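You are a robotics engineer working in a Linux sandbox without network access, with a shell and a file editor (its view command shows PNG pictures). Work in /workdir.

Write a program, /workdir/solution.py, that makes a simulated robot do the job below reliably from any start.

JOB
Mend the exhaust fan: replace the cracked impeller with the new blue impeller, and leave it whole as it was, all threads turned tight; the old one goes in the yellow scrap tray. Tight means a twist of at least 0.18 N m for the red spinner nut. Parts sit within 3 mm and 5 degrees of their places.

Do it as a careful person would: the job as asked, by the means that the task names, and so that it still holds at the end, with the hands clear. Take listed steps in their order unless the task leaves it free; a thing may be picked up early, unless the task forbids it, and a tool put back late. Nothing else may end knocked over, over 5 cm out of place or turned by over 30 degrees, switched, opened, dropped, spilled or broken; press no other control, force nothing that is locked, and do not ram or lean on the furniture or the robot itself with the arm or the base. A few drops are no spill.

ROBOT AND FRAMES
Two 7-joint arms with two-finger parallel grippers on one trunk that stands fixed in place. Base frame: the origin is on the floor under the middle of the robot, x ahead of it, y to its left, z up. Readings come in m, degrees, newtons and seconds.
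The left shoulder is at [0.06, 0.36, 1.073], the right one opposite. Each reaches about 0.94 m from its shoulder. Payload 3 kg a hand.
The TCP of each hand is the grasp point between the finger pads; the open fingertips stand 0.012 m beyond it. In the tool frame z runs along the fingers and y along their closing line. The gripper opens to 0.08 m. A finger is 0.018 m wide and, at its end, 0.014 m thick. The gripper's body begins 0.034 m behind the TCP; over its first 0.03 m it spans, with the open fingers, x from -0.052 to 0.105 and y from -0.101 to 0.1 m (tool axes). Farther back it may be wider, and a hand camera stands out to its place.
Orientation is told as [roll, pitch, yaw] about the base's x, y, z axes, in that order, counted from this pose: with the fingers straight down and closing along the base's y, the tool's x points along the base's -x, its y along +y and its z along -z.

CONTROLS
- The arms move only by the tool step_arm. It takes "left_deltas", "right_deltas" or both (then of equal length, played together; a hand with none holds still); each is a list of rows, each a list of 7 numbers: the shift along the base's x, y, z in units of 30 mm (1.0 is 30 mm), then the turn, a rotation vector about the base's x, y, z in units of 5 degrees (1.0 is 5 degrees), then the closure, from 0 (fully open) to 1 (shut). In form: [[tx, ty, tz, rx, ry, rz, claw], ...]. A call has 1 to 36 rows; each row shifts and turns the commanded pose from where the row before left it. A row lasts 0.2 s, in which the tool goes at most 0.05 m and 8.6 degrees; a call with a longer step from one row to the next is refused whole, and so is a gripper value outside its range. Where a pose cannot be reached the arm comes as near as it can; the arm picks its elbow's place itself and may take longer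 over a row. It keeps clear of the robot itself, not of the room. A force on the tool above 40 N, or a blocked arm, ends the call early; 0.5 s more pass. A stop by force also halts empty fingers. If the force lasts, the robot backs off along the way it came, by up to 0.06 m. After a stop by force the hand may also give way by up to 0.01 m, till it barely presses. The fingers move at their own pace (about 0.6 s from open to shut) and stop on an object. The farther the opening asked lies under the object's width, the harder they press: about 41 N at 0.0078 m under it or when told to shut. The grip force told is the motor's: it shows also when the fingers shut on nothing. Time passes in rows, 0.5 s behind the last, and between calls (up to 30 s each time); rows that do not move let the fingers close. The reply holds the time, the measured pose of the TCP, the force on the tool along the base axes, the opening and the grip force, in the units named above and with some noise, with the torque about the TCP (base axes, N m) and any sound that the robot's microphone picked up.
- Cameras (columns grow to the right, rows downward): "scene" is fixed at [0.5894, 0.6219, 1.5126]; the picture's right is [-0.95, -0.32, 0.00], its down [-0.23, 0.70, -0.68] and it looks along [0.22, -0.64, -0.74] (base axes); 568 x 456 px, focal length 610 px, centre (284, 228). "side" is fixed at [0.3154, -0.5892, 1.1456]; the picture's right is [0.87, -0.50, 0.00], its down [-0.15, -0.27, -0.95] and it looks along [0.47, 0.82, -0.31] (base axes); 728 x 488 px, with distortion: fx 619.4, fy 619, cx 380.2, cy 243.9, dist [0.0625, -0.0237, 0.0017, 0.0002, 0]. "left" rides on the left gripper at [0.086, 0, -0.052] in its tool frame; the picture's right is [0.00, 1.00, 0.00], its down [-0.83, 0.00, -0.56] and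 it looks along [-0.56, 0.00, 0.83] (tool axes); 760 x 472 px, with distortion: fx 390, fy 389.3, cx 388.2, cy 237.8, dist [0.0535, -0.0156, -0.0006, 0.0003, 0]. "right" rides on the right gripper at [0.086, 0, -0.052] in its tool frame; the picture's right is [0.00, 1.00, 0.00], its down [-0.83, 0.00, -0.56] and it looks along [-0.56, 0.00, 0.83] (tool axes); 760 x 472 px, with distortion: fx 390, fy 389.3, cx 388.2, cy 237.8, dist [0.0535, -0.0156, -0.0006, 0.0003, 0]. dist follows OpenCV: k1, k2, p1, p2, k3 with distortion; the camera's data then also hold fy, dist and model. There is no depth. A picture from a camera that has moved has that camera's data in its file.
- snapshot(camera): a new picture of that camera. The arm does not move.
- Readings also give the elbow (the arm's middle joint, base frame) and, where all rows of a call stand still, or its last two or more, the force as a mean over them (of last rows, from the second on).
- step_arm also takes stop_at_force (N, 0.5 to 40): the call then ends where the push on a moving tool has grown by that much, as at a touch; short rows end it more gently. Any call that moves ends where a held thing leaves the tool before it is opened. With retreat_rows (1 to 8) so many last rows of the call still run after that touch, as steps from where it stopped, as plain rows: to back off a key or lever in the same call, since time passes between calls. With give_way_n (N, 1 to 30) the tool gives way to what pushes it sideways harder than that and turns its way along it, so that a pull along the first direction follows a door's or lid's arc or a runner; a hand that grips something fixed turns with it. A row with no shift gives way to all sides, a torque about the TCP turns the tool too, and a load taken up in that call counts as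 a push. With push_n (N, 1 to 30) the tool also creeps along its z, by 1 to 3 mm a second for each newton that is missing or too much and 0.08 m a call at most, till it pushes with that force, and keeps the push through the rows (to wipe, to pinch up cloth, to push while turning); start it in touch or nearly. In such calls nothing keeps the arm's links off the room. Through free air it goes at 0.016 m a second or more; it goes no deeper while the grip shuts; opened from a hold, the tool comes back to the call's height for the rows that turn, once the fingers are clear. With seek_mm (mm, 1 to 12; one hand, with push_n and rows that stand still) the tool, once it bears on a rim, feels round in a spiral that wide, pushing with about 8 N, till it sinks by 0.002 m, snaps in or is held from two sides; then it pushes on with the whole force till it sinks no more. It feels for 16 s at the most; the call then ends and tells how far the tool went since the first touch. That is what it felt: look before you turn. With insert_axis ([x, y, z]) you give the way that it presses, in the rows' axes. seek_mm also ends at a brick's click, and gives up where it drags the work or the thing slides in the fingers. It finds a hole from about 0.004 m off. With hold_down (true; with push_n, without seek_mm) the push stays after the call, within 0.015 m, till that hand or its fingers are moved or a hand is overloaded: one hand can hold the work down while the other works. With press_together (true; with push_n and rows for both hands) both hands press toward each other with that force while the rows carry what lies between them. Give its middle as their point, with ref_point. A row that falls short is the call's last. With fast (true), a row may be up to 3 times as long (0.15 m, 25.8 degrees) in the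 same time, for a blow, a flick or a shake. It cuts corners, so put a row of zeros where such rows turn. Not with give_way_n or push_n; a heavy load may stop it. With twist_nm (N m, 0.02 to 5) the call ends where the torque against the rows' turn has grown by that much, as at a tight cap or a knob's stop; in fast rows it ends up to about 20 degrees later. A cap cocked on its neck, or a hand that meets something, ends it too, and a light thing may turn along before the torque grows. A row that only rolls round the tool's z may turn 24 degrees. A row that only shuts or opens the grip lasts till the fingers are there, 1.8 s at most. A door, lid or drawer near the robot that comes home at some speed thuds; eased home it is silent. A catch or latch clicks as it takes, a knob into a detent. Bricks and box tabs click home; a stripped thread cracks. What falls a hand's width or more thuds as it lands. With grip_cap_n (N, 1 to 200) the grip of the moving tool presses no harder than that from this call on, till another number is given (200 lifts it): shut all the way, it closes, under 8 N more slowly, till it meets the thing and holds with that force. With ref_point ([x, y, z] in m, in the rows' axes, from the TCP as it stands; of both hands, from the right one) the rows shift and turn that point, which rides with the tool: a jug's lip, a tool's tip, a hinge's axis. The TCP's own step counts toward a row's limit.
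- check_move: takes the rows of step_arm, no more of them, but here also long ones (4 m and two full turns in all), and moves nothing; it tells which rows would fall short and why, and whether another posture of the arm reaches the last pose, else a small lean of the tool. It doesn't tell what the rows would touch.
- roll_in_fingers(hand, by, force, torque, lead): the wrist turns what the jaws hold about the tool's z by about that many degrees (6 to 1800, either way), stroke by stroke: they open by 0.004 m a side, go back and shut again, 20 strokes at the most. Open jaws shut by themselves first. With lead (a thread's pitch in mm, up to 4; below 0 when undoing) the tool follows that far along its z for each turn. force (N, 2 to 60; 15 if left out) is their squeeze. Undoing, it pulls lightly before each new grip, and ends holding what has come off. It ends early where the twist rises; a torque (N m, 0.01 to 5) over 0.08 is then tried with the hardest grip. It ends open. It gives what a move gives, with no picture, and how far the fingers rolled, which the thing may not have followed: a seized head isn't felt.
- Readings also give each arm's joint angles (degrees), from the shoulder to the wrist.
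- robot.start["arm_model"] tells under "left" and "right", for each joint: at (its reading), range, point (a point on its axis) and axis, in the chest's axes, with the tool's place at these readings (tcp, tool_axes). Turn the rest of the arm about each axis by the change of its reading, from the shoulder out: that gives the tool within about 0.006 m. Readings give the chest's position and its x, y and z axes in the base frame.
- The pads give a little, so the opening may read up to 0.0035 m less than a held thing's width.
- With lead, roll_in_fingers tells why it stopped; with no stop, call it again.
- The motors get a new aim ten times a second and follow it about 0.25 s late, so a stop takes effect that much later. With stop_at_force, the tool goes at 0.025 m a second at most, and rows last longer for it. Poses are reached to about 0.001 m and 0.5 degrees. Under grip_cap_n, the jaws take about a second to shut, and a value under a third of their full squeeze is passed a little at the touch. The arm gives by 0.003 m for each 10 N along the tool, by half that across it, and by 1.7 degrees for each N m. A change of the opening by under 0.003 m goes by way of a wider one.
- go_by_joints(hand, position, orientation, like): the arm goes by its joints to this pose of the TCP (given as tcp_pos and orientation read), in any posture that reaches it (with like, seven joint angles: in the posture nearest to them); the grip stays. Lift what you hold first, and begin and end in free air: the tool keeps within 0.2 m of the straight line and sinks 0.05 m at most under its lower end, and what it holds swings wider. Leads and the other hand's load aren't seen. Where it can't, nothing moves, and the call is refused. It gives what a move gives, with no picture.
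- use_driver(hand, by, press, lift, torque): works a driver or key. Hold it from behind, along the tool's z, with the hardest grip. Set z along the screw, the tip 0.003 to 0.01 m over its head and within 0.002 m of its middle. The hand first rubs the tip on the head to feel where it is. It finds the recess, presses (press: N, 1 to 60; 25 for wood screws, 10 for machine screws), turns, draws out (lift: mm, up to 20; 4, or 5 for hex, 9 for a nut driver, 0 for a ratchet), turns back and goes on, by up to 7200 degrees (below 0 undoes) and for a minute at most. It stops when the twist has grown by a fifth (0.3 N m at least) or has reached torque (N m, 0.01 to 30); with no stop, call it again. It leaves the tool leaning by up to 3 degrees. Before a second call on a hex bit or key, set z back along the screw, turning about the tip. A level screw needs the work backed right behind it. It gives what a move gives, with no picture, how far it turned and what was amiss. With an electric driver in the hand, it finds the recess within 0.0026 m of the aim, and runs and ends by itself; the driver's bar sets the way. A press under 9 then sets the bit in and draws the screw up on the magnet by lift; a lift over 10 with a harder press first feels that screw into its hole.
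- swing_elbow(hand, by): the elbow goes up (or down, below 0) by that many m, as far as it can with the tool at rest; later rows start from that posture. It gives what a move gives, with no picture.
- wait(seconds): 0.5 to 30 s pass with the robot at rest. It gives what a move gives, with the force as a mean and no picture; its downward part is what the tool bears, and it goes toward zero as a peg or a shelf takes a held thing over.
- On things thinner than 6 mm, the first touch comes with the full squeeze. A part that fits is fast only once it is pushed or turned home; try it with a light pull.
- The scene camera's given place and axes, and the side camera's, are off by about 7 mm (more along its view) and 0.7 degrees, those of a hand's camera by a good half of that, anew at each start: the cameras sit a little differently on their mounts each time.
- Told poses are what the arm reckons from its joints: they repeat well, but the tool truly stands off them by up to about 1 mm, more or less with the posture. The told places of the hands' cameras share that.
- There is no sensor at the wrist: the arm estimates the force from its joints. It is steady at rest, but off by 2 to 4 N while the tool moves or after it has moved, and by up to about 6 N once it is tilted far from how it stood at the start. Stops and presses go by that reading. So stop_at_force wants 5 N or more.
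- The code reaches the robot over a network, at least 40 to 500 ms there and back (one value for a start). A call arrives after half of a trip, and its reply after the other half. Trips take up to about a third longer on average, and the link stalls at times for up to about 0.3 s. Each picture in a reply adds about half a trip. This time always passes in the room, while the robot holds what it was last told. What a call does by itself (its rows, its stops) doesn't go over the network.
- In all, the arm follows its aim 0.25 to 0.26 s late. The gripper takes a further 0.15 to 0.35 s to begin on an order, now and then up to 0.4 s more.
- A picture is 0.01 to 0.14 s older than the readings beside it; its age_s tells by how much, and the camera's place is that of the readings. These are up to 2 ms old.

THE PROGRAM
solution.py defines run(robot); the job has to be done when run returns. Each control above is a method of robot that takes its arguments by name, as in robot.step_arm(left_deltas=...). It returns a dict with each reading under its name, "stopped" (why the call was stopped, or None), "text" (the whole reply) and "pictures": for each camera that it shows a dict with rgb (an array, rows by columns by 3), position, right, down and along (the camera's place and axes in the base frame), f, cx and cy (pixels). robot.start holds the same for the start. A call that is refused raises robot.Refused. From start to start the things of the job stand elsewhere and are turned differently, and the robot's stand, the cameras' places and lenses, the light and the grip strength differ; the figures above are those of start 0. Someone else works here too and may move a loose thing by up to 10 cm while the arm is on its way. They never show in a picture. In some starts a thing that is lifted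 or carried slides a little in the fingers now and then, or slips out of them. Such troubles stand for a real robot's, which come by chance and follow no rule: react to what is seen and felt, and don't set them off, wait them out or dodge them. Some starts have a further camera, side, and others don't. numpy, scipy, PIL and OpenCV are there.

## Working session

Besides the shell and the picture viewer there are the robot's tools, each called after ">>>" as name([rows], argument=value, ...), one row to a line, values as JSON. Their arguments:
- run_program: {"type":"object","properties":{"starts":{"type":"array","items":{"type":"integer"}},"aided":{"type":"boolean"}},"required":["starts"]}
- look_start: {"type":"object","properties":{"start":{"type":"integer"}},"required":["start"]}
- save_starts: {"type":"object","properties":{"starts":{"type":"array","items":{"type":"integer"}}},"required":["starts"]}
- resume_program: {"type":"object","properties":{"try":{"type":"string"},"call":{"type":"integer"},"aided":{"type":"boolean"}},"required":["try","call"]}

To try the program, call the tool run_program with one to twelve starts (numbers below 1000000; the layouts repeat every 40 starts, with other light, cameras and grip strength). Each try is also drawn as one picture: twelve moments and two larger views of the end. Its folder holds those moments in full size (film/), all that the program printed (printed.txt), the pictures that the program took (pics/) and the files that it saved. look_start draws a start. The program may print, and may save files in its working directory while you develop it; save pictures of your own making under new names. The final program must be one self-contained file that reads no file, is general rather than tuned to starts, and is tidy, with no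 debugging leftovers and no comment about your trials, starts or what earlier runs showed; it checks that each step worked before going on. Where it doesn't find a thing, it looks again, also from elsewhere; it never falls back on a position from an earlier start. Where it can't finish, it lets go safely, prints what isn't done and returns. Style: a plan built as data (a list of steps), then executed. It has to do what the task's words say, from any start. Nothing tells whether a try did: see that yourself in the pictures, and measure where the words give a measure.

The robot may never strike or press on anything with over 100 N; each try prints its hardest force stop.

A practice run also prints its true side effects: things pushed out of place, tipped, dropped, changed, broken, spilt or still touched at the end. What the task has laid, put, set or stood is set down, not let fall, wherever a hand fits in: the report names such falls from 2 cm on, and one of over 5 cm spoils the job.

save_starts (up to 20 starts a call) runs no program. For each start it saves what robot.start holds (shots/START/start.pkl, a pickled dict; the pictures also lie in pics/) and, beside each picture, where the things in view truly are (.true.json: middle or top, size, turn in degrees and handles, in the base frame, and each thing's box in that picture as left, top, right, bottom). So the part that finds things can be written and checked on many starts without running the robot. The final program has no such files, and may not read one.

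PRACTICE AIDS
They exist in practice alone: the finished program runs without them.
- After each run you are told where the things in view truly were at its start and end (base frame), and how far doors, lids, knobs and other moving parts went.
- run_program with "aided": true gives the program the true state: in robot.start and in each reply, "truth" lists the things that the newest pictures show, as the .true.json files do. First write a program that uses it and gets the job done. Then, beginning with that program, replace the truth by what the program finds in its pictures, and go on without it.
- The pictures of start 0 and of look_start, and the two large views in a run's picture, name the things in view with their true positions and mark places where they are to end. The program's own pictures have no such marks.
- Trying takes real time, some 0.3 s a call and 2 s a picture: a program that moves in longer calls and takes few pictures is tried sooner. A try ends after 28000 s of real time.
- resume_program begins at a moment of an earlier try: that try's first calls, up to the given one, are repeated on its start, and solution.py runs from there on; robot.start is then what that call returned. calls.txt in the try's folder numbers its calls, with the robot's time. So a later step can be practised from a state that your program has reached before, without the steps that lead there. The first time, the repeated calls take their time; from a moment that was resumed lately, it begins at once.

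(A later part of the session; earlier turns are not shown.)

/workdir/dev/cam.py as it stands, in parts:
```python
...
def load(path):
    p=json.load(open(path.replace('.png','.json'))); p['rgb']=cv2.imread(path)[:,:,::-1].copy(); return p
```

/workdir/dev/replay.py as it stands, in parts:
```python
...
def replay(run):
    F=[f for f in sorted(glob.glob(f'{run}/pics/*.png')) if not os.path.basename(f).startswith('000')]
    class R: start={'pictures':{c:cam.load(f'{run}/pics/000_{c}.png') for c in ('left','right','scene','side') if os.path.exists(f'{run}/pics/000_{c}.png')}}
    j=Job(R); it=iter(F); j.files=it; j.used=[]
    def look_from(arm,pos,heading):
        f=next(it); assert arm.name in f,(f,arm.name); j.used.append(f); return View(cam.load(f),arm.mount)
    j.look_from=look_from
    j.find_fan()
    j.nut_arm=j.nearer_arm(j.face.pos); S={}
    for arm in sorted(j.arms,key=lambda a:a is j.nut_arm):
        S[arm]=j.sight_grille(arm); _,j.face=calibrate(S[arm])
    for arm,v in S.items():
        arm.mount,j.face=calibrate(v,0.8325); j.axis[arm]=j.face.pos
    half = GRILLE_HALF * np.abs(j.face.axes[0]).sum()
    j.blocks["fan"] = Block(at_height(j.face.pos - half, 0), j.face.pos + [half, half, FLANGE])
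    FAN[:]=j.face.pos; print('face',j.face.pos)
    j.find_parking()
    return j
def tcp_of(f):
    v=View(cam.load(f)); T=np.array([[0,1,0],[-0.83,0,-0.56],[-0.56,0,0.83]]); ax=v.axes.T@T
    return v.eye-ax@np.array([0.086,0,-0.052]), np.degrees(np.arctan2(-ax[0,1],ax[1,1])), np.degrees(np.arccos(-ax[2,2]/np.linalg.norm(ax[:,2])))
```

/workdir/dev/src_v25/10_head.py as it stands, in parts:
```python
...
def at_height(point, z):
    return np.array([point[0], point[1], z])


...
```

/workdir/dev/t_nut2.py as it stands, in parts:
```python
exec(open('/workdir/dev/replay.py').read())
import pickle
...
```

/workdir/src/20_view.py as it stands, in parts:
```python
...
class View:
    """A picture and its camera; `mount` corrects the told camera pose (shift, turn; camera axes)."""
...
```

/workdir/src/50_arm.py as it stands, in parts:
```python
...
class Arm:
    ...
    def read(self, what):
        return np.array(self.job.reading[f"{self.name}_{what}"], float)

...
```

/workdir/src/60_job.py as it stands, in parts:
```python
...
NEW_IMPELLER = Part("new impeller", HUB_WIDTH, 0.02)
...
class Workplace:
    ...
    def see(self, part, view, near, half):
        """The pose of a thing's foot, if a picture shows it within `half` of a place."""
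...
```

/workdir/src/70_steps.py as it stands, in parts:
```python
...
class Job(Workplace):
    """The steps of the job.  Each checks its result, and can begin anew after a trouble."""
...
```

```bash
cd /workdir && cat > dev/t_mv.py <<'EOF'
exec(open('/workdir/dev/replay.py').read())
Job.find_parking=lambda self: None
rows=[]
for run in sys.argv[1:]:
    j=replay(run); ims=[]
    F=[f for f in sorted(glob.glob(f'{run}/pics/*.png'))][16:24]
    for f in F:
        arm=j.left if 'left' in f else j.right
        v=View(cam.load(f),arm.mount)
        s=j.see(NEW_IMPELLER,v,at_height(j.face.pos+[0.02,0.16,0],0.74),0.16); print(f[-13:],tcp_of(f)[0],s and s.pos)
        if s and len(ims)<4: ims.append(cv2.resize(v.rgb[:,:,::-1],None,fx=0.5,fy=0.5))
    while len(ims)<4: ims.append(ims[0]*0)
    rows.append(np.hstack(ims))
cv2.imwrite('z2.png',np.vstack(rows))
EOF
python dev/t_mv.py runs/032_start695498 runs/032_start798887
```

```text
face [0.6847 0.0104 0.8325]
094_right.png [ 0.6669 -0.1625  0.9718] [0.7529 0.1852 0.74  ]
106_right.png [ 0.6937 -0.1661  0.8761] None
111_right.png [ 0.6937 -0.1662  0.8454] None
/115_left.png [0.6658 0.1817 0.9729] [0.7509 0.1855 0.74  ]
/118_left.png [0.7506 0.1859 0.8428] [0.694  0.2022 0.74  ]
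/123_left.png [0.712  0.196  0.9735] [0.6767 0.2068 0.74  ]
/127_left.png [0.6767 0.2068 0.8434] [0.676  0.2068 0.74  ]
/140_left.png [0.6838 0.0105 0.877 ] [0.6849 0.0105 0.774 ]
face [0.6846 0.0592 0.8325]
099_right.png [ 0.6668 -0.1145  0.9711] [0.7238 0.1998 0.74  ]
111_right.png [ 0.6918 -0.1137  0.8746] None
116_right.png [ 0.6923 -0.1139  0.8475] None
/120_left.png [0.6657 0.2273 0.9728] [0.7203 0.1982 0.74  ]
/123_left.png [0.7202 0.1969 0.842 ] [0.7764 0.1961 0.74  ]
/128_left.png [0.6814 0.2074 0.9732] [0.7753 0.1957 0.74  ]
/132_left.png [0.7759 0.1956 0.8421] [0.7763 0.1957 0.74  ]
/145_left.png [0.6837 0.0598 0.8791] [0.6843 0.0587 0.774 ]
```

View /workdir/z2.png

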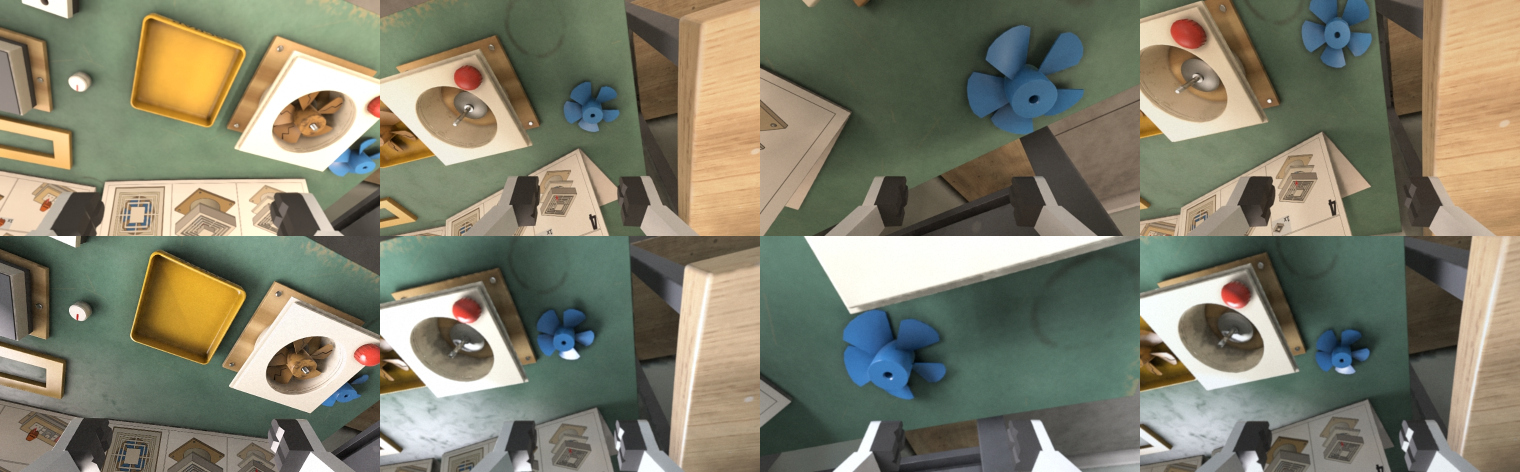

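>>> run_program(starts=[926726,846536,188543,495305,902885,815082,683111,618474,51941,715171])

```text
start 926726: the program ran to its end; ended at 445 s after 175 calls; force stops 0; side effects: none; picture: runs/033_start926726/film.png
truly, at the start (base frame, m): new blue impeller middle [0.7, -0.006, 0.756], turned -128.0 degrees; red spinner nut middle [0.735, -0.14, 0.815], turned -90.0 degrees; white grille middle [0.735, -0.14, 0.822], turned -90.0 degrees; cracked impeller middle [0.735, -0.142, 0.79], turned -90.0 degrees; scrap top [0.745, -0.315, 0.744], turned -90.0 degrees; kitchen scale tare button middle [0.774, 0.265, 0.899], slid to -0.0 (shut 0.0, open 0.002); kitchen scale middle [0.86, 0.32, 0.889], turned -90.0 degrees; yellow scrap tray middle [0.745, -0.315, 0.752], turned -90.0 degrees; white outlet module middle [0.69, -0.48, 0.754], turned -90.0 degrees; white switch module middle [0.69, -0.549, 0.756], turned -90.0 degrees
truly, at the end (base frame, m): new blue impeller middle [0.732, -0.14, 0.79], turned 172.0 degrees; red spinner nut middle [0.735, -0.14, 0.815], turned 92.0 degrees; white grille middle [0.735, -0.14, 0.822], turned -90.0 degrees; cracked impeller middle [0.746, -0.317, 0.76], turned -35.0 degrees; scrap top [0.745, -0.315, 0.744], turned -90.0 degrees; kitchen scale tare button middle [0.774, 0.265, 0.899], slid to -0.0 (shut 0.0, open 0.002); white outlet module middle [0.69, -0.48, 0.754], turned -90.0 degrees; white switch module middle [0.69, -0.549, 0.756], turned -90.0 degrees; yellow scrap tray middle [0.745, -0.315, 0.752], turned -90.0 degrees; kitchen scale middle [0.86, 0.32, 0.889], turned -90.0 degrees
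truly, parts that move: kitchen scale tare button slides from 0 (shut) to 2 (open) mm: -0 at the start, -0 to -0 on the way, -0 at the end; red test button slides from 0 (shut) to 4 (open) mm: -0 at the start, -0 to -0 on the way, -0 at the end; right test bench drawer slides from 0 (shut) to 385 (open) mm: 0 at the start, 0 to 0 on the way, 0 at the end; tester needle turns from 0 (shut) to 95 (open) degrees: 0 at the start, 0 to 0 on the way, 0 at the end; tester power switch slides from 0 (shut) to 18 (open) mm: 0 at the start, 0 to 0 on the way, 0 at the end; heat knob turns from 0 (shut) to 270 (open) degrees: 0 at the start, 0 to 0 on the way, 0 at the end
The nut held against a twist of 0.21 N m.
The fan is mended.

start 846536: the program ran to its end; ended at 448 s after 172 calls; force stops 0; side effects: none; picture: runs/033_start846536/film.png
truly, at the start (base frame, m): new blue impeller middle [0.746, 0.167, 0.756], turned -148.0 degrees; red spinner nut middle [0.735, 0.01, 0.815], turned -90.0 degrees; white grille middle [0.735, 0.01, 0.822], turned -90.0 degrees; cracked impeller middle [0.735, 0.008, 0.79], turned -90.0 degrees; scrap top [0.745, -0.165, 0.744], turned -90.0 degrees; kitchen scale tare button middle [0.774, 0.415, 0.899], slid to -0.0 (shut 0.0, open 0.002); white outlet module middle [0.69, -0.33, 0.754], turned -90.0 degrees; yellow scrap tray middle [0.745, -0.165, 0.752], turned -90.0 degrees; kitchen scale middle [0.86, 0.47, 0.889], turned -90.0 degrees; white switch module middle [0.69, -0.399, 0.756], turned -90.0 degrees; speed knob middle [0.8, -0.305, 0.749], turned -90.0 degrees; black fuse module middle [0.69, -0.456, 0.758], turned -90.0 degrees
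truly, at the end (base frame, m): new blue impeller middle [0.734, 0.012, 0.79], turned 100.0 degrees; red spinner nut middle [0.735, 0.01, 0.815], turned 87.0 degrees; white grille middle [0.735, 0.01, 0.822], turned -90.0 degrees; cracked impeller middle [0.746, -0.163, 0.76], turned -12.0 degrees; scrap top [0.745, -0.165, 0.744], turned -90.0 degrees; kitchen scale tare button middle [0.774, 0.415, 0.899], slid to -0.0 (shut 0.0, open 0.002); white switch module middle [0.69, -0.399, 0.756], turned -90.0 degrees; white outlet module middle [0.69, -0.33, 0.754], turned -90.0 degrees; black fuse module middle [0.69, -0.456, 0.758], turned -90.0 degrees; white switch module middle [0.69, -0.513, 0.756], turned -90.0 degrees
truly, parts that move: kitchen scale tare button slides from 0 (shut) to 2 (open) mm: -0 at the start, -0 to -0 on the way, -0 at the end; right test bench drawer slides from 0 (shut) to 385 (open) mm: 0 at the start, 0 to 0 on the way, 0 at the end; red test button slides from 0 (shut) to 4 (open) mm: -0 at the start, -0 to -0 on the way, -0 at the end; tester needle turns from 0 (shut) to 95 (open) degrees: 0 at the start, 0 to 0 on the way, 0 at the end; tester power switch slides from 0 (shut) to 18 (open) mm: 0 at the start, 0 to 0 on the way, 0 at the end
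The nut held against a twist of 0.21 N m.
The fan is mended.

start 188543: the program ran to its end; ended at 475 s after 175 calls; force stops 0; side effects: none; picture: runs/033_start188543/film.png
truly, at the start (base frame, m): new blue impeller middle [0.753, 0.117, 0.756], turned -49.0 degrees; red spinner nut middle [0.785, -0.04, 0.815], turned -90.0 degrees; white grille middle [0.785, -0.04, 0.822], turned -90.0 degrees; cracked impeller middle [0.785, -0.042, 0.79], turned -90.0 degrees; scrap top [0.795, -0.215, 0.744], turned -90.0 degrees; kitchen scale tare button middle [0.824, 0.365, 0.899], slid to -0.0 (shut 0.0, open 0.002); yellow scrap tray middle [0.795, -0.215, 0.752], turned -90.0 degrees; white outlet module middle [0.74, -0.38, 0.754], turned -90.0 degrees; white switch module middle [0.74, -0.449, 0.756], turned -90.0 degrees; speed knob middle [0.85, -0.355, 0.749], turned -90.0 degrees
truly, at the end (base frame, m): new blue impeller middle [0.787, -0.042, 0.79], turned -39.0 degrees; red spinner nut middle [0.785, -0.04, 0.815], turned 91.0 degrees; white grille middle [0.785, -0.04, 0.822], turned -90.0 degrees; cracked impeller middle [0.795, -0.217, 0.76], turned -44.0 degrees; scrap top [0.795, -0.215, 0.744], turned -90.0 degrees; kitchen scale tare button middle [0.824, 0.365, 0.899], slid to -0.0 (shut 0.0, open 0.002); white outlet module middle [0.74, -0.38, 0.754], turned -90.0 degrees; white switch module middle [0.74, -0.449, 0.756], turned -90.0 degrees
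truly, parts that move: kitchen scale tare button slides from 0 (shut) to 2 (open) mm: -0 at the start, -0 to -0 on the way, -0 at the end; right test bench drawer slides from 0 (shut) to 385 (open) mm: 0 at the start, 0 to 0 on the way, 0 at the end; red test button slides from 0 (shut) to 4 (open) mm: -0 at the start, -0 to -0 on the way, -0 at the end; tester power switch slides from 0 (shut) to 18 (open) mm: 0 at the start, 0 to 0 on the way, 0 at the end; tester needle turns from 0 (shut) to 95 (open) degrees: 0 at the start, 0 to 0 on the way, 0 at the end
The nut held against a twist of 0.21 N m.
The fan is mended.

start 495305: the program ran to its end; ended at 462 s after 182 calls; force stops 0; side effects: none; picture: runs/033_start495305/film.png
truly, at the start (base frame, m): new blue impeller middle [0.803, 0.136, 0.756], turned -102.0 degrees; red spinner nut middle [0.785, -0.04, 0.815], turned -90.0 degrees; white grille middle [0.785, -0.04, 0.822], turned -90.0 degrees; cracked impeller middle [0.785, -0.042, 0.79], turned -90.0 degrees; scrap top [0.795, -0.215, 0.744], turned -90.0 degrees; kitchen scale tare button middle [0.824, 0.365, 0.899], slid to -0.0 (shut 0.0, open 0.002); white outlet module middle [0.74, -0.38, 0.754], turned -90.0 degrees
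truly, at the end (base frame, m): new blue impeller middle [0.782, -0.04, 0.79], turned 180.0 degrees; red spinner nut middle [0.785, -0.04, 0.815], turned 93.0 degrees; white grille middle [0.785, -0.04, 0.822], turned -90.0 degrees; cracked impeller middle [0.796, -0.217, 0.76], turned -53.0 degrees; scrap top [0.795, -0.215, 0.744], turned -90.0 degrees; kitchen scale tare button middle [0.824, 0.365, 0.899], slid to -0.0 (shut 0.0, open 0.002); white outlet module middle [0.74, -0.38, 0.754], turned -90.0 degrees; white switch module middle [0.74, -0.449, 0.756], turned -90.0 degrees
truly, parts that move: kitchen scale tare button slides from 0 (shut) to 2 (open) mm: -0 at the start, -0 to -0 on the way, -0 at the end; red test button slides from 0 (shut) to 4 (open) mm: -0 at the start, -0 to -0 on the way, -0 at the end; right test bench drawer slides from 0 (shut) to 385 (open) mm: 0 at the start, 0 to 0 on the way, 0 at the end; tester power switch slides from 0 (shut) to 18 (open) mm: 0 at the start, 0 to 0 on the way, 0 at the end; tester needle turns from 0 (shut) to 95 (open) degrees: 0 at the start, 0 to 0 on the way, 0 at the end; heat knob turns from 0 (shut) to 270 (open) degrees: 0 at the start, 0 to 0 on the way, 0 at the end
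The nut held against a twist of 0.21 N m.
The fan is mended.

start 902885: the program ran to its end; ended at 438 s after 170 calls; force stops 0; side effects: none; picture: runs/033_start902885/film.png
truly, at the start (base frame, m): new blue impeller middle [0.712, 0.172, 0.756], turned 89.0 degrees; red spinner nut middle [0.735, 0.01, 0.815], turned -90.0 degrees; white grille middle [0.735, 0.01, 0.822], turned -90.0 degrees; cracked impeller middle [0.735, 0.008, 0.79], turned -90.0 degrees; scrap top [0.745, -0.165, 0.744], turned -90.0 degrees; kitchen scale tare button middle [0.774, 0.415, 0.899], slid to -0.0 (shut 0.0, open 0.002); kitchen scale middle [0.86, 0.47, 0.889], turned -90.0 degrees; white outlet module middle [0.69, -0.33, 0.754], turned -90.0 degrees; yellow scrap tray middle [0.745, -0.165, 0.752], turned -90.0 degrees
truly, at the end (base frame, m): new blue impeller middle [0.734, 0.012, 0.79], turned 118.0 degrees; red spinner nut middle [0.735, 0.01, 0.815], turned 86.0 degrees; white grille middle [0.735, 0.01, 0.822], turned -90.0 degrees; cracked impeller middle [0.747, -0.164, 0.76], turned -6.0 degrees; scrap top [0.745, -0.165, 0.744], turned -90.0 degrees; kitchen scale tare button middle [0.774, 0.415, 0.899], slid to -0.0 (shut 0.0, open 0.002); white switch module middle [0.69, -0.399, 0.756], turned -90.0 degrees; white outlet module middle [0.69, -0.33, 0.754], turned -90.0 degrees; black fuse module middle [0.69, -0.456, 0.758], turned -90.0 degrees; white switch module middle [0.69, -0.513, 0.756], turned -90.0 degrees
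truly, parts that move: kitchen scale tare button slides from 0 (shut) to 2 (open) mm: -0 at the start, -0 to -0 on the way, -0 at the end; red test button slides from 0 (shut) to 4 (open) mm: -0 at the start, -0 to -0 on the way, -0 at the end; right test bench drawer slides from 0 (shut) to 385 (open) mm: 0 at the start, 0 to 0 on the way, 0 at the end; tester power switch slides from 0 (shut) to 18 (open) mm: 0 at the start, 0 to 0 on the way, 0 at the end; tester needle turns from 0 (shut) to 95 (open) degrees: 0 at the start, 0 to 0 on the way, 0 at the end; heat knob turns from 0 (shut) to 270 (open) degrees: 0 at the start, 0 to 0 on the way, 0 at the end
The nut held against a twist of 0.21 N m.
The fan is mended.

start 815082: the program ran to its end; ended at 464 s after 175 calls; force stops 0; side effects: none; picture: runs/033_start815082/film.png
truly, at the start (base frame, m): new blue impeller middle [0.799, 0.149, 0.756], turned 116.0 degrees; red spinner nut middle [0.735, 0.01, 0.815], turned -90.0 degrees; white grille middle [0.735, 0.01, 0.822], turned -90.0 degrees; cracked impeller middle [0.735, 0.008, 0.79], turned -90.0 degrees; scrap top [0.745, -0.165, 0.744], turned -90.0 degrees; white outlet module middle [0.69, -0.33, 0.754], turned -90.0 degrees; kitchen scale tare button middle [0.774, 0.415, 0.899], slid to -0.0 (shut 0.0, open 0.002); white switch module middle [0.69, -0.399, 0.756], turned -90.0 degrees; black fuse module middle [0.69, -0.456, 0.758], turned -90.0 degrees; yellow scrap tray middle [0.745, -0.165, 0.752], turned -90.0 degrees; speed knob middle [0.8, -0.305, 0.749], turned -90.0 degrees; white switch module middle [0.69, -0.513, 0.756], turned -90.0 degrees; kitchen scale middle [0.86, 0.47, 0.889], turned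 -90.0 degrees; grey regulator module middle [0.69, -0.582, 0.759], turned -90.0 degrees
truly, at the end (base frame, m): new blue impeller middle [0.737, 0.011, 0.79], turned 35.0 degrees; red spinner nut middle [0.735, 0.01, 0.815], turned 93.0 degrees; white grille middle [0.735, 0.01, 0.822], turned -90.0 degrees; cracked impeller middle [0.75, -0.167, 0.76], turned -6.0 degrees; scrap top [0.745, -0.165, 0.744], turned -90.0 degrees; kitchen scale tare button middle [0.774, 0.415, 0.899], slid to -0.0 (shut 0.0, open 0.002); white switch module middle [0.69, -0.399, 0.756], turned -90.0 degrees; white outlet module middle [0.69, -0.33, 0.754], turned -90.0 degrees; black fuse module middle [0.69, -0.456, 0.758], turned -90.0 degrees; white switch module middle [0.69, -0.513, 0.756], turned -90.0 degrees
truly, parts that move: kitchen scale tare button slides from 0 (shut) to 2 (open) mm: -0 at the start, -0 to -0 on the way, -0 at the end; right test bench drawer slides from 0 (shut) to 385 (open) mm: 0 at the start, 0 to 0 on the way, 0 at the end; red test button slides from 0 (shut) to 4 (open) mm: -0 at the start, -0 to -0 on the way, -0 at the end; tester power switch slides from 0 (shut) to 18 (open) mm: 0 at the start, 0 to 0 on the way, 0 at the end; tester needle turns from 0 (shut) to 95 (open) degrees: 0 at the start, 0 to 0 on the way, 0 at the end
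The nut held against a twist of 0.21 N m.
The fan is mended.

start 683111: the program ran to its end; ended at 460 s after 174 calls; force stops 0; side effects: none; picture: runs/033_start683111/film.png
truly, at the start (base frame, m): new blue impeller middle [0.685, 0.175, 0.756], turned 95.0 degrees; red spinner nut middle [0.735, 0.01, 0.815], turned -90.0 degrees; white grille middle [0.735, 0.01, 0.822], turned -90.0 degrees; cracked impeller middle [0.735, 0.008, 0.79], turned -90.0 degrees; scrap top [0.745, -0.165, 0.744], turned -90.0 degrees; white outlet module middle [0.69, -0.33, 0.754], turned -90.0 degrees; kitchen scale tare button middle [0.774, 0.415, 0.899], slid to -0.0 (shut 0.0, open 0.002); white switch module middle [0.69, -0.399, 0.756], turned -90.0 degrees; yellow scrap tray middle [0.745, -0.165, 0.752], turned -90.0 degrees; black fuse module middle [0.69, -0.456, 0.758], turned -90.0 degrees; speed knob middle [0.8, -0.305, 0.749], turned -90.0 degrees; white switch module middle [0.69, -0.513, 0.756], turned -90.0 degrees; kitchen scale middle [0.86, 0.47, 0.889], turned -90.0 degrees
truly, at the end (base frame, m): new blue impeller middle [0.733, 0.012, 0.79], turned 124.0 degrees; red spinner nut middle [0.735, 0.01, 0.815], turned 90.0 degrees; white grille middle [0.735, 0.01, 0.822], turned -90.0 degrees; cracked impeller middle [0.746, -0.166, 0.76], turned -23.0 degrees; scrap top [0.745, -0.165, 0.744], turned -90.0 degrees; kitchen scale tare button middle [0.774, 0.415, 0.899], slid to -0.0 (shut 0.0, open 0.002); white switch module middle [0.69, -0.399, 0.756], turned -90.0 degrees; white outlet module middle [0.69, -0.33, 0.754], turned -90.0 degrees; black fuse module middle [0.69, -0.456, 0.758], turned -90.0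 degrees; white switch module middle [0.69, -0.513, 0.756], turned -90.0 degrees
truly, parts that move: kitchen scale tare button slides from 0 (shut) to 2 (open) mm: -0 at the start, -0 to -0 on the way, -0 at the end; red test button slides from 0 (shut) to 4 (open) mm: -0 at the start, -0 to -0 on the way, -0 at the end; right test bench drawer slides from 0 (shut) to 385 (open) mm: 0 at the start, 0 to 0 on the way, 0 at the end; tester power switch slides from 0 (shut) to 18 (open) mm: 0 at the start, 0 to 0 on the way, 0 at the end; tester needle turns from 0 (shut) to 95 (open) degrees: 0 at the start, 0 to 0 on the way, 0 at the end
The nut held against a twist of 0.21 N m.
The fan is mended.

start 618474: the program ran to its end; ended at 477 s after 182 calls; force stops 0; side effects: none; picture: runs/033_start618474/film.png
truly, at the start (base frame, m): new blue impeller middle [0.714, 0.12, 0.756], turned -179.0 degrees; red spinner nut middle [0.685, -0.04, 0.815], turned -90.0 degrees; white grille middle [0.685, -0.04, 0.822], turned -90.0 degrees; cracked impeller middle [0.685, -0.042, 0.79], turned -90.0 degrees; scrap top [0.695, -0.215, 0.744], turned -90.0 degrees; kitchen scale tare button middle [0.724, 0.365, 0.899], slid to -0.0 (shut 0.0, open 0.002); yellow scrap tray middle [0.695, -0.215, 0.752], turned -90.0 degrees; white outlet module middle [0.64, -0.38, 0.754], turned -90.0 degrees; white switch module middle [0.64, -0.449, 0.756], turned -90.0 degrees; speed knob middle [0.75, -0.355, 0.749], turned -90.0 degrees; kitchen scale middle [0.81, 0.42, 0.889], turned -90.0 degrees; black fuse module middle [0.64, -0.506, 0.758], turned -90.0 degrees
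truly, at the end (base frame, m): new blue impeller middle [0.683, -0.038, 0.79], turned 128.0 degrees; red spinner nut middle [0.685, -0.04, 0.815], turned 83.0 degrees; white grille middle [0.685, -0.04, 0.822], turned -90.0 degrees; cracked impeller middle [0.695, -0.215, 0.76], turned -47.0 degrees; scrap top [0.695, -0.215, 0.744], turned -90.0 degrees; kitchen scale tare button middle [0.724, 0.365, 0.899], slid to -0.0 (shut 0.0, open 0.002); white outlet module middle [0.64, -0.38, 0.754], turned -90.0 degrees; white switch module middle [0.64, -0.449, 0.756], turned -90.0 degrees; black fuse module middle [0.64, -0.506, 0.758], turned -90.0 degrees; kitchen scale middle [0.81, 0.42, 0.889], turned -90.0 degrees; white switch module middle [0.64, -0.563, 0.756], turned -90.0 degrees; yellow scrap tray middle [0.695, -0.215, 0.752], turned -90.0 degrees; speed knob middle [0.75, -0.355, 0.749], turned -90.0 degrees
truly, parts that move: kitchen scale tare button slides from 0 (shut) to 2 (open) mm: -0 at the start, -0 to -0 on the way, -0 at the end; right test bench drawer slides from 0 (shut) to 385 (open) mm: 0 at the start, 0 to 0 on the way, 0 at the end; red test button slides from 0 (shut) to 4 (open) mm: -0 at the start, -0 to -0 on the way, -0 at the end; tester power switch slides from 0 (shut) to 18 (open) mm: 0 at the start, 0 to 0 on the way, 0 at the end; tester needle turns from 0 (shut) to 95 (open) degrees: 0 at the start, 0 to 0 on the way, 0 at the end
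The nut held against a twist of 0.21 N m.
Could not put the grille on: the grille is no longer where it was seen.
The fan is mended.

start 51941: the program ran to its end; ended at 453 s after 178 calls; force stops 0; side effects: none; picture: runs/033_start51941/film.png
truly, at the start (base frame, m): new blue impeller middle [0.662, 0.203, 0.756], turned -103.0 degrees; red spinner nut middle [0.685, 0.01, 0.815], turned -90.0 degrees; white grille middle [0.685, 0.01, 0.822], turned -90.0 degrees; cracked impeller middle [0.685, 0.008, 0.79], turned -90.0 degrees; scrap top [0.695, -0.165, 0.744], turned -90.0 degrees; kitchen scale tare button middle [0.724, 0.415, 0.899], slid to -0.0 (shut 0.0, open 0.002); yellow scrap tray middle [0.695, -0.165, 0.752], turned -90.0 degrees; white outlet module middle [0.64, -0.33, 0.754], turned -90.0 degrees; speed knob middle [0.75, -0.305, 0.749], turned -90.0 degrees; white switch module middle [0.64, -0.399, 0.756], turned -90.0 degrees; kitchen scale middle [0.81, 0.47, 0.889], turned -90.0 degrees; black fuse module middle [0.64, -0.456, 0.758], turned -90.0 degrees; white switch module middle [0.64, -0.513, 0.756], turned -90.0 degrees
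truly, at the end (base frame, m): new blue impeller middle [0.683, 0.01, 0.79], turned 172.0 degrees; red spinner nut middle [0.685, 0.01, 0.815], turned 80.0 degrees; white grille middle [0.685, 0.01, 0.822], turned -90.0 degrees; cracked impeller middle [0.695, -0.162, 0.76], turned -13.0 degrees; scrap top [0.695, -0.165, 0.744], turned -90.0 degrees; kitchen scale tare button middle [0.724, 0.415, 0.899], slid to -0.0 (shut 0.0, open 0.002); white switch module middle [0.64, -0.399, 0.756], turned -90.0 degrees; white outlet module middle [0.64, -0.33, 0.754], turned -90.0 degrees; black fuse module middle [0.64, -0.456, 0.758], turned -90.0 degrees; white switch module middle [0.64, -0.513, 0.756], turned -90.0 degrees; kitchen scale middle [0.81, 0.47, 0.889], turned -90.0 degrees; grey regulator module middle [0.64, -0.582, 0.759], turned -90.0 degrees; speed knob middle [0.75, -0.305, 0.749], turned -90.0 degrees
truly, parts that move: kitchen scale tare button slides from 0 (shut) to 2 (open) mm: -0 at the start, -0 to -0 on the way, -0 at the end; red test button slides from 0 (shut) to 4 (open) mm: -0 at the start, -0 to -0 on the way, -0 at the end; right test bench drawer slides from 0 (shut) to 385 (open) mm: 0 at the start, 0 to 0 on the way, 0 at the end; tester power switch slides from 0 (shut) to 18 (open) mm: 0 at the start, 0 to 0 on the way, 0 at the end; tester needle turns from 0 (shut) to 95 (open) degrees: 0 at the start, 0 to 0 on the way, 0 at the end; heat knob turns from 0 (shut) to 270 (open) degrees: 0 at the start, 0 to 0 on the way, 0 at the end
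The nut held against a twist of 0.21 N m.
The fan is mended.

start 715171: the program ran to its end; ended at 494 s after 175 calls; force stops 0; side effects: none; picture: runs/033_start715171/film.png
truly, at the start (base frame, m): new blue impeller middle [0.64, 0.076, 0.756], turned -32.0 degrees; red spinner nut middle [0.685, -0.09, 0.815], turned -90.0 degrees; white grille middle [0.685, -0.09, 0.822], turned -90.0 degrees; cracked impeller middle [0.685, -0.092, 0.79], turned -90.0 degrees; scrap top [0.695, -0.265, 0.744], turned -90.0 degrees; kitchen scale tare button middle [0.724, 0.315, 0.899], slid to -0.0 (shut 0.0, open 0.002); white outlet module middle [0.64, -0.43, 0.754], turned -90.0 degrees; white switch module middle [0.64, -0.499, 0.756], turned -90.0 degrees; black fuse module middle [0.64, -0.556, 0.758], turned -90.0 degrees; speed knob middle [0.75, -0.405, 0.749], turned -90.0 degrees; yellow scrap tray middle [0.695, -0.265, 0.752], turned -90.0 degrees; white switch module middle [0.64, -0.613, 0.756], turned -90.0 degrees; kitchen scale middle [0.81, 0.37, 0.889], turned -90.0 degrees
truly, at the end (base frame, m): new blue impeller middle [0.686, -0.092, 0.79], turned -65.0 degrees; red spinner nut middle [0.685, -0.09, 0.815], turned 84.0 degrees; white grille middle [0.685, -0.09, 0.822], turned -90.0 degrees; cracked impeller middle [0.695, -0.266, 0.76], turned -49.0 degrees; scrap top [0.695, -0.265, 0.744], turned -90.0 degrees; kitchen scale tare button middle [0.724, 0.315, 0.899], slid to -0.0 (shut 0.0, open 0.002); white outlet module middle [0.64, -0.43, 0.754], turned -90.0 degrees; white switch module middle [0.64, -0.499, 0.756], turned -90.0 degrees; kitchen scale middle [0.81, 0.37, 0.889], turned -90.0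 degrees; black fuse module middle [0.64, -0.556, 0.758], turned -90.0 degrees; yellow scrap tray middle [0.695, -0.265, 0.752], turned -90.0 degrees; speed knob middle [0.75, -0.405, 0.749], turned -90.0 degrees; white switch module middle [0.64, -0.613, 0.756], turned -90.0 degrees
truly, parts that move: kitchen scale tare button slides from 0 (shut) to 2 (open) mm: -0 at the start, -0 to -0 on the way, -0 at the end; red test button slides from 0 (shut) to 4 (open) mm: -0 at the start, -0 to -0 on the way, -0 at the end; right test bench drawer slides from 0 (shut) to 385 (open) mm: 0 at the start, 0 to 0 on the way, 0 at the end; tester power switch slides from 0 (shut) to 18 (open) mm: 0 at the start, 0 to 0 on the way, 0 at the end; tester needle turns from 0 (shut) to 95 (open) degrees: 0 at the start, 0 to 0 on the way, 0 at the end; heat knob turns from 0 (shut) to 270 (open) degrees: 0 at the start, 0 to 0 on the way, 0 at the end
The nut held against a twist of 0.21 N m.
The fan is mended.
```

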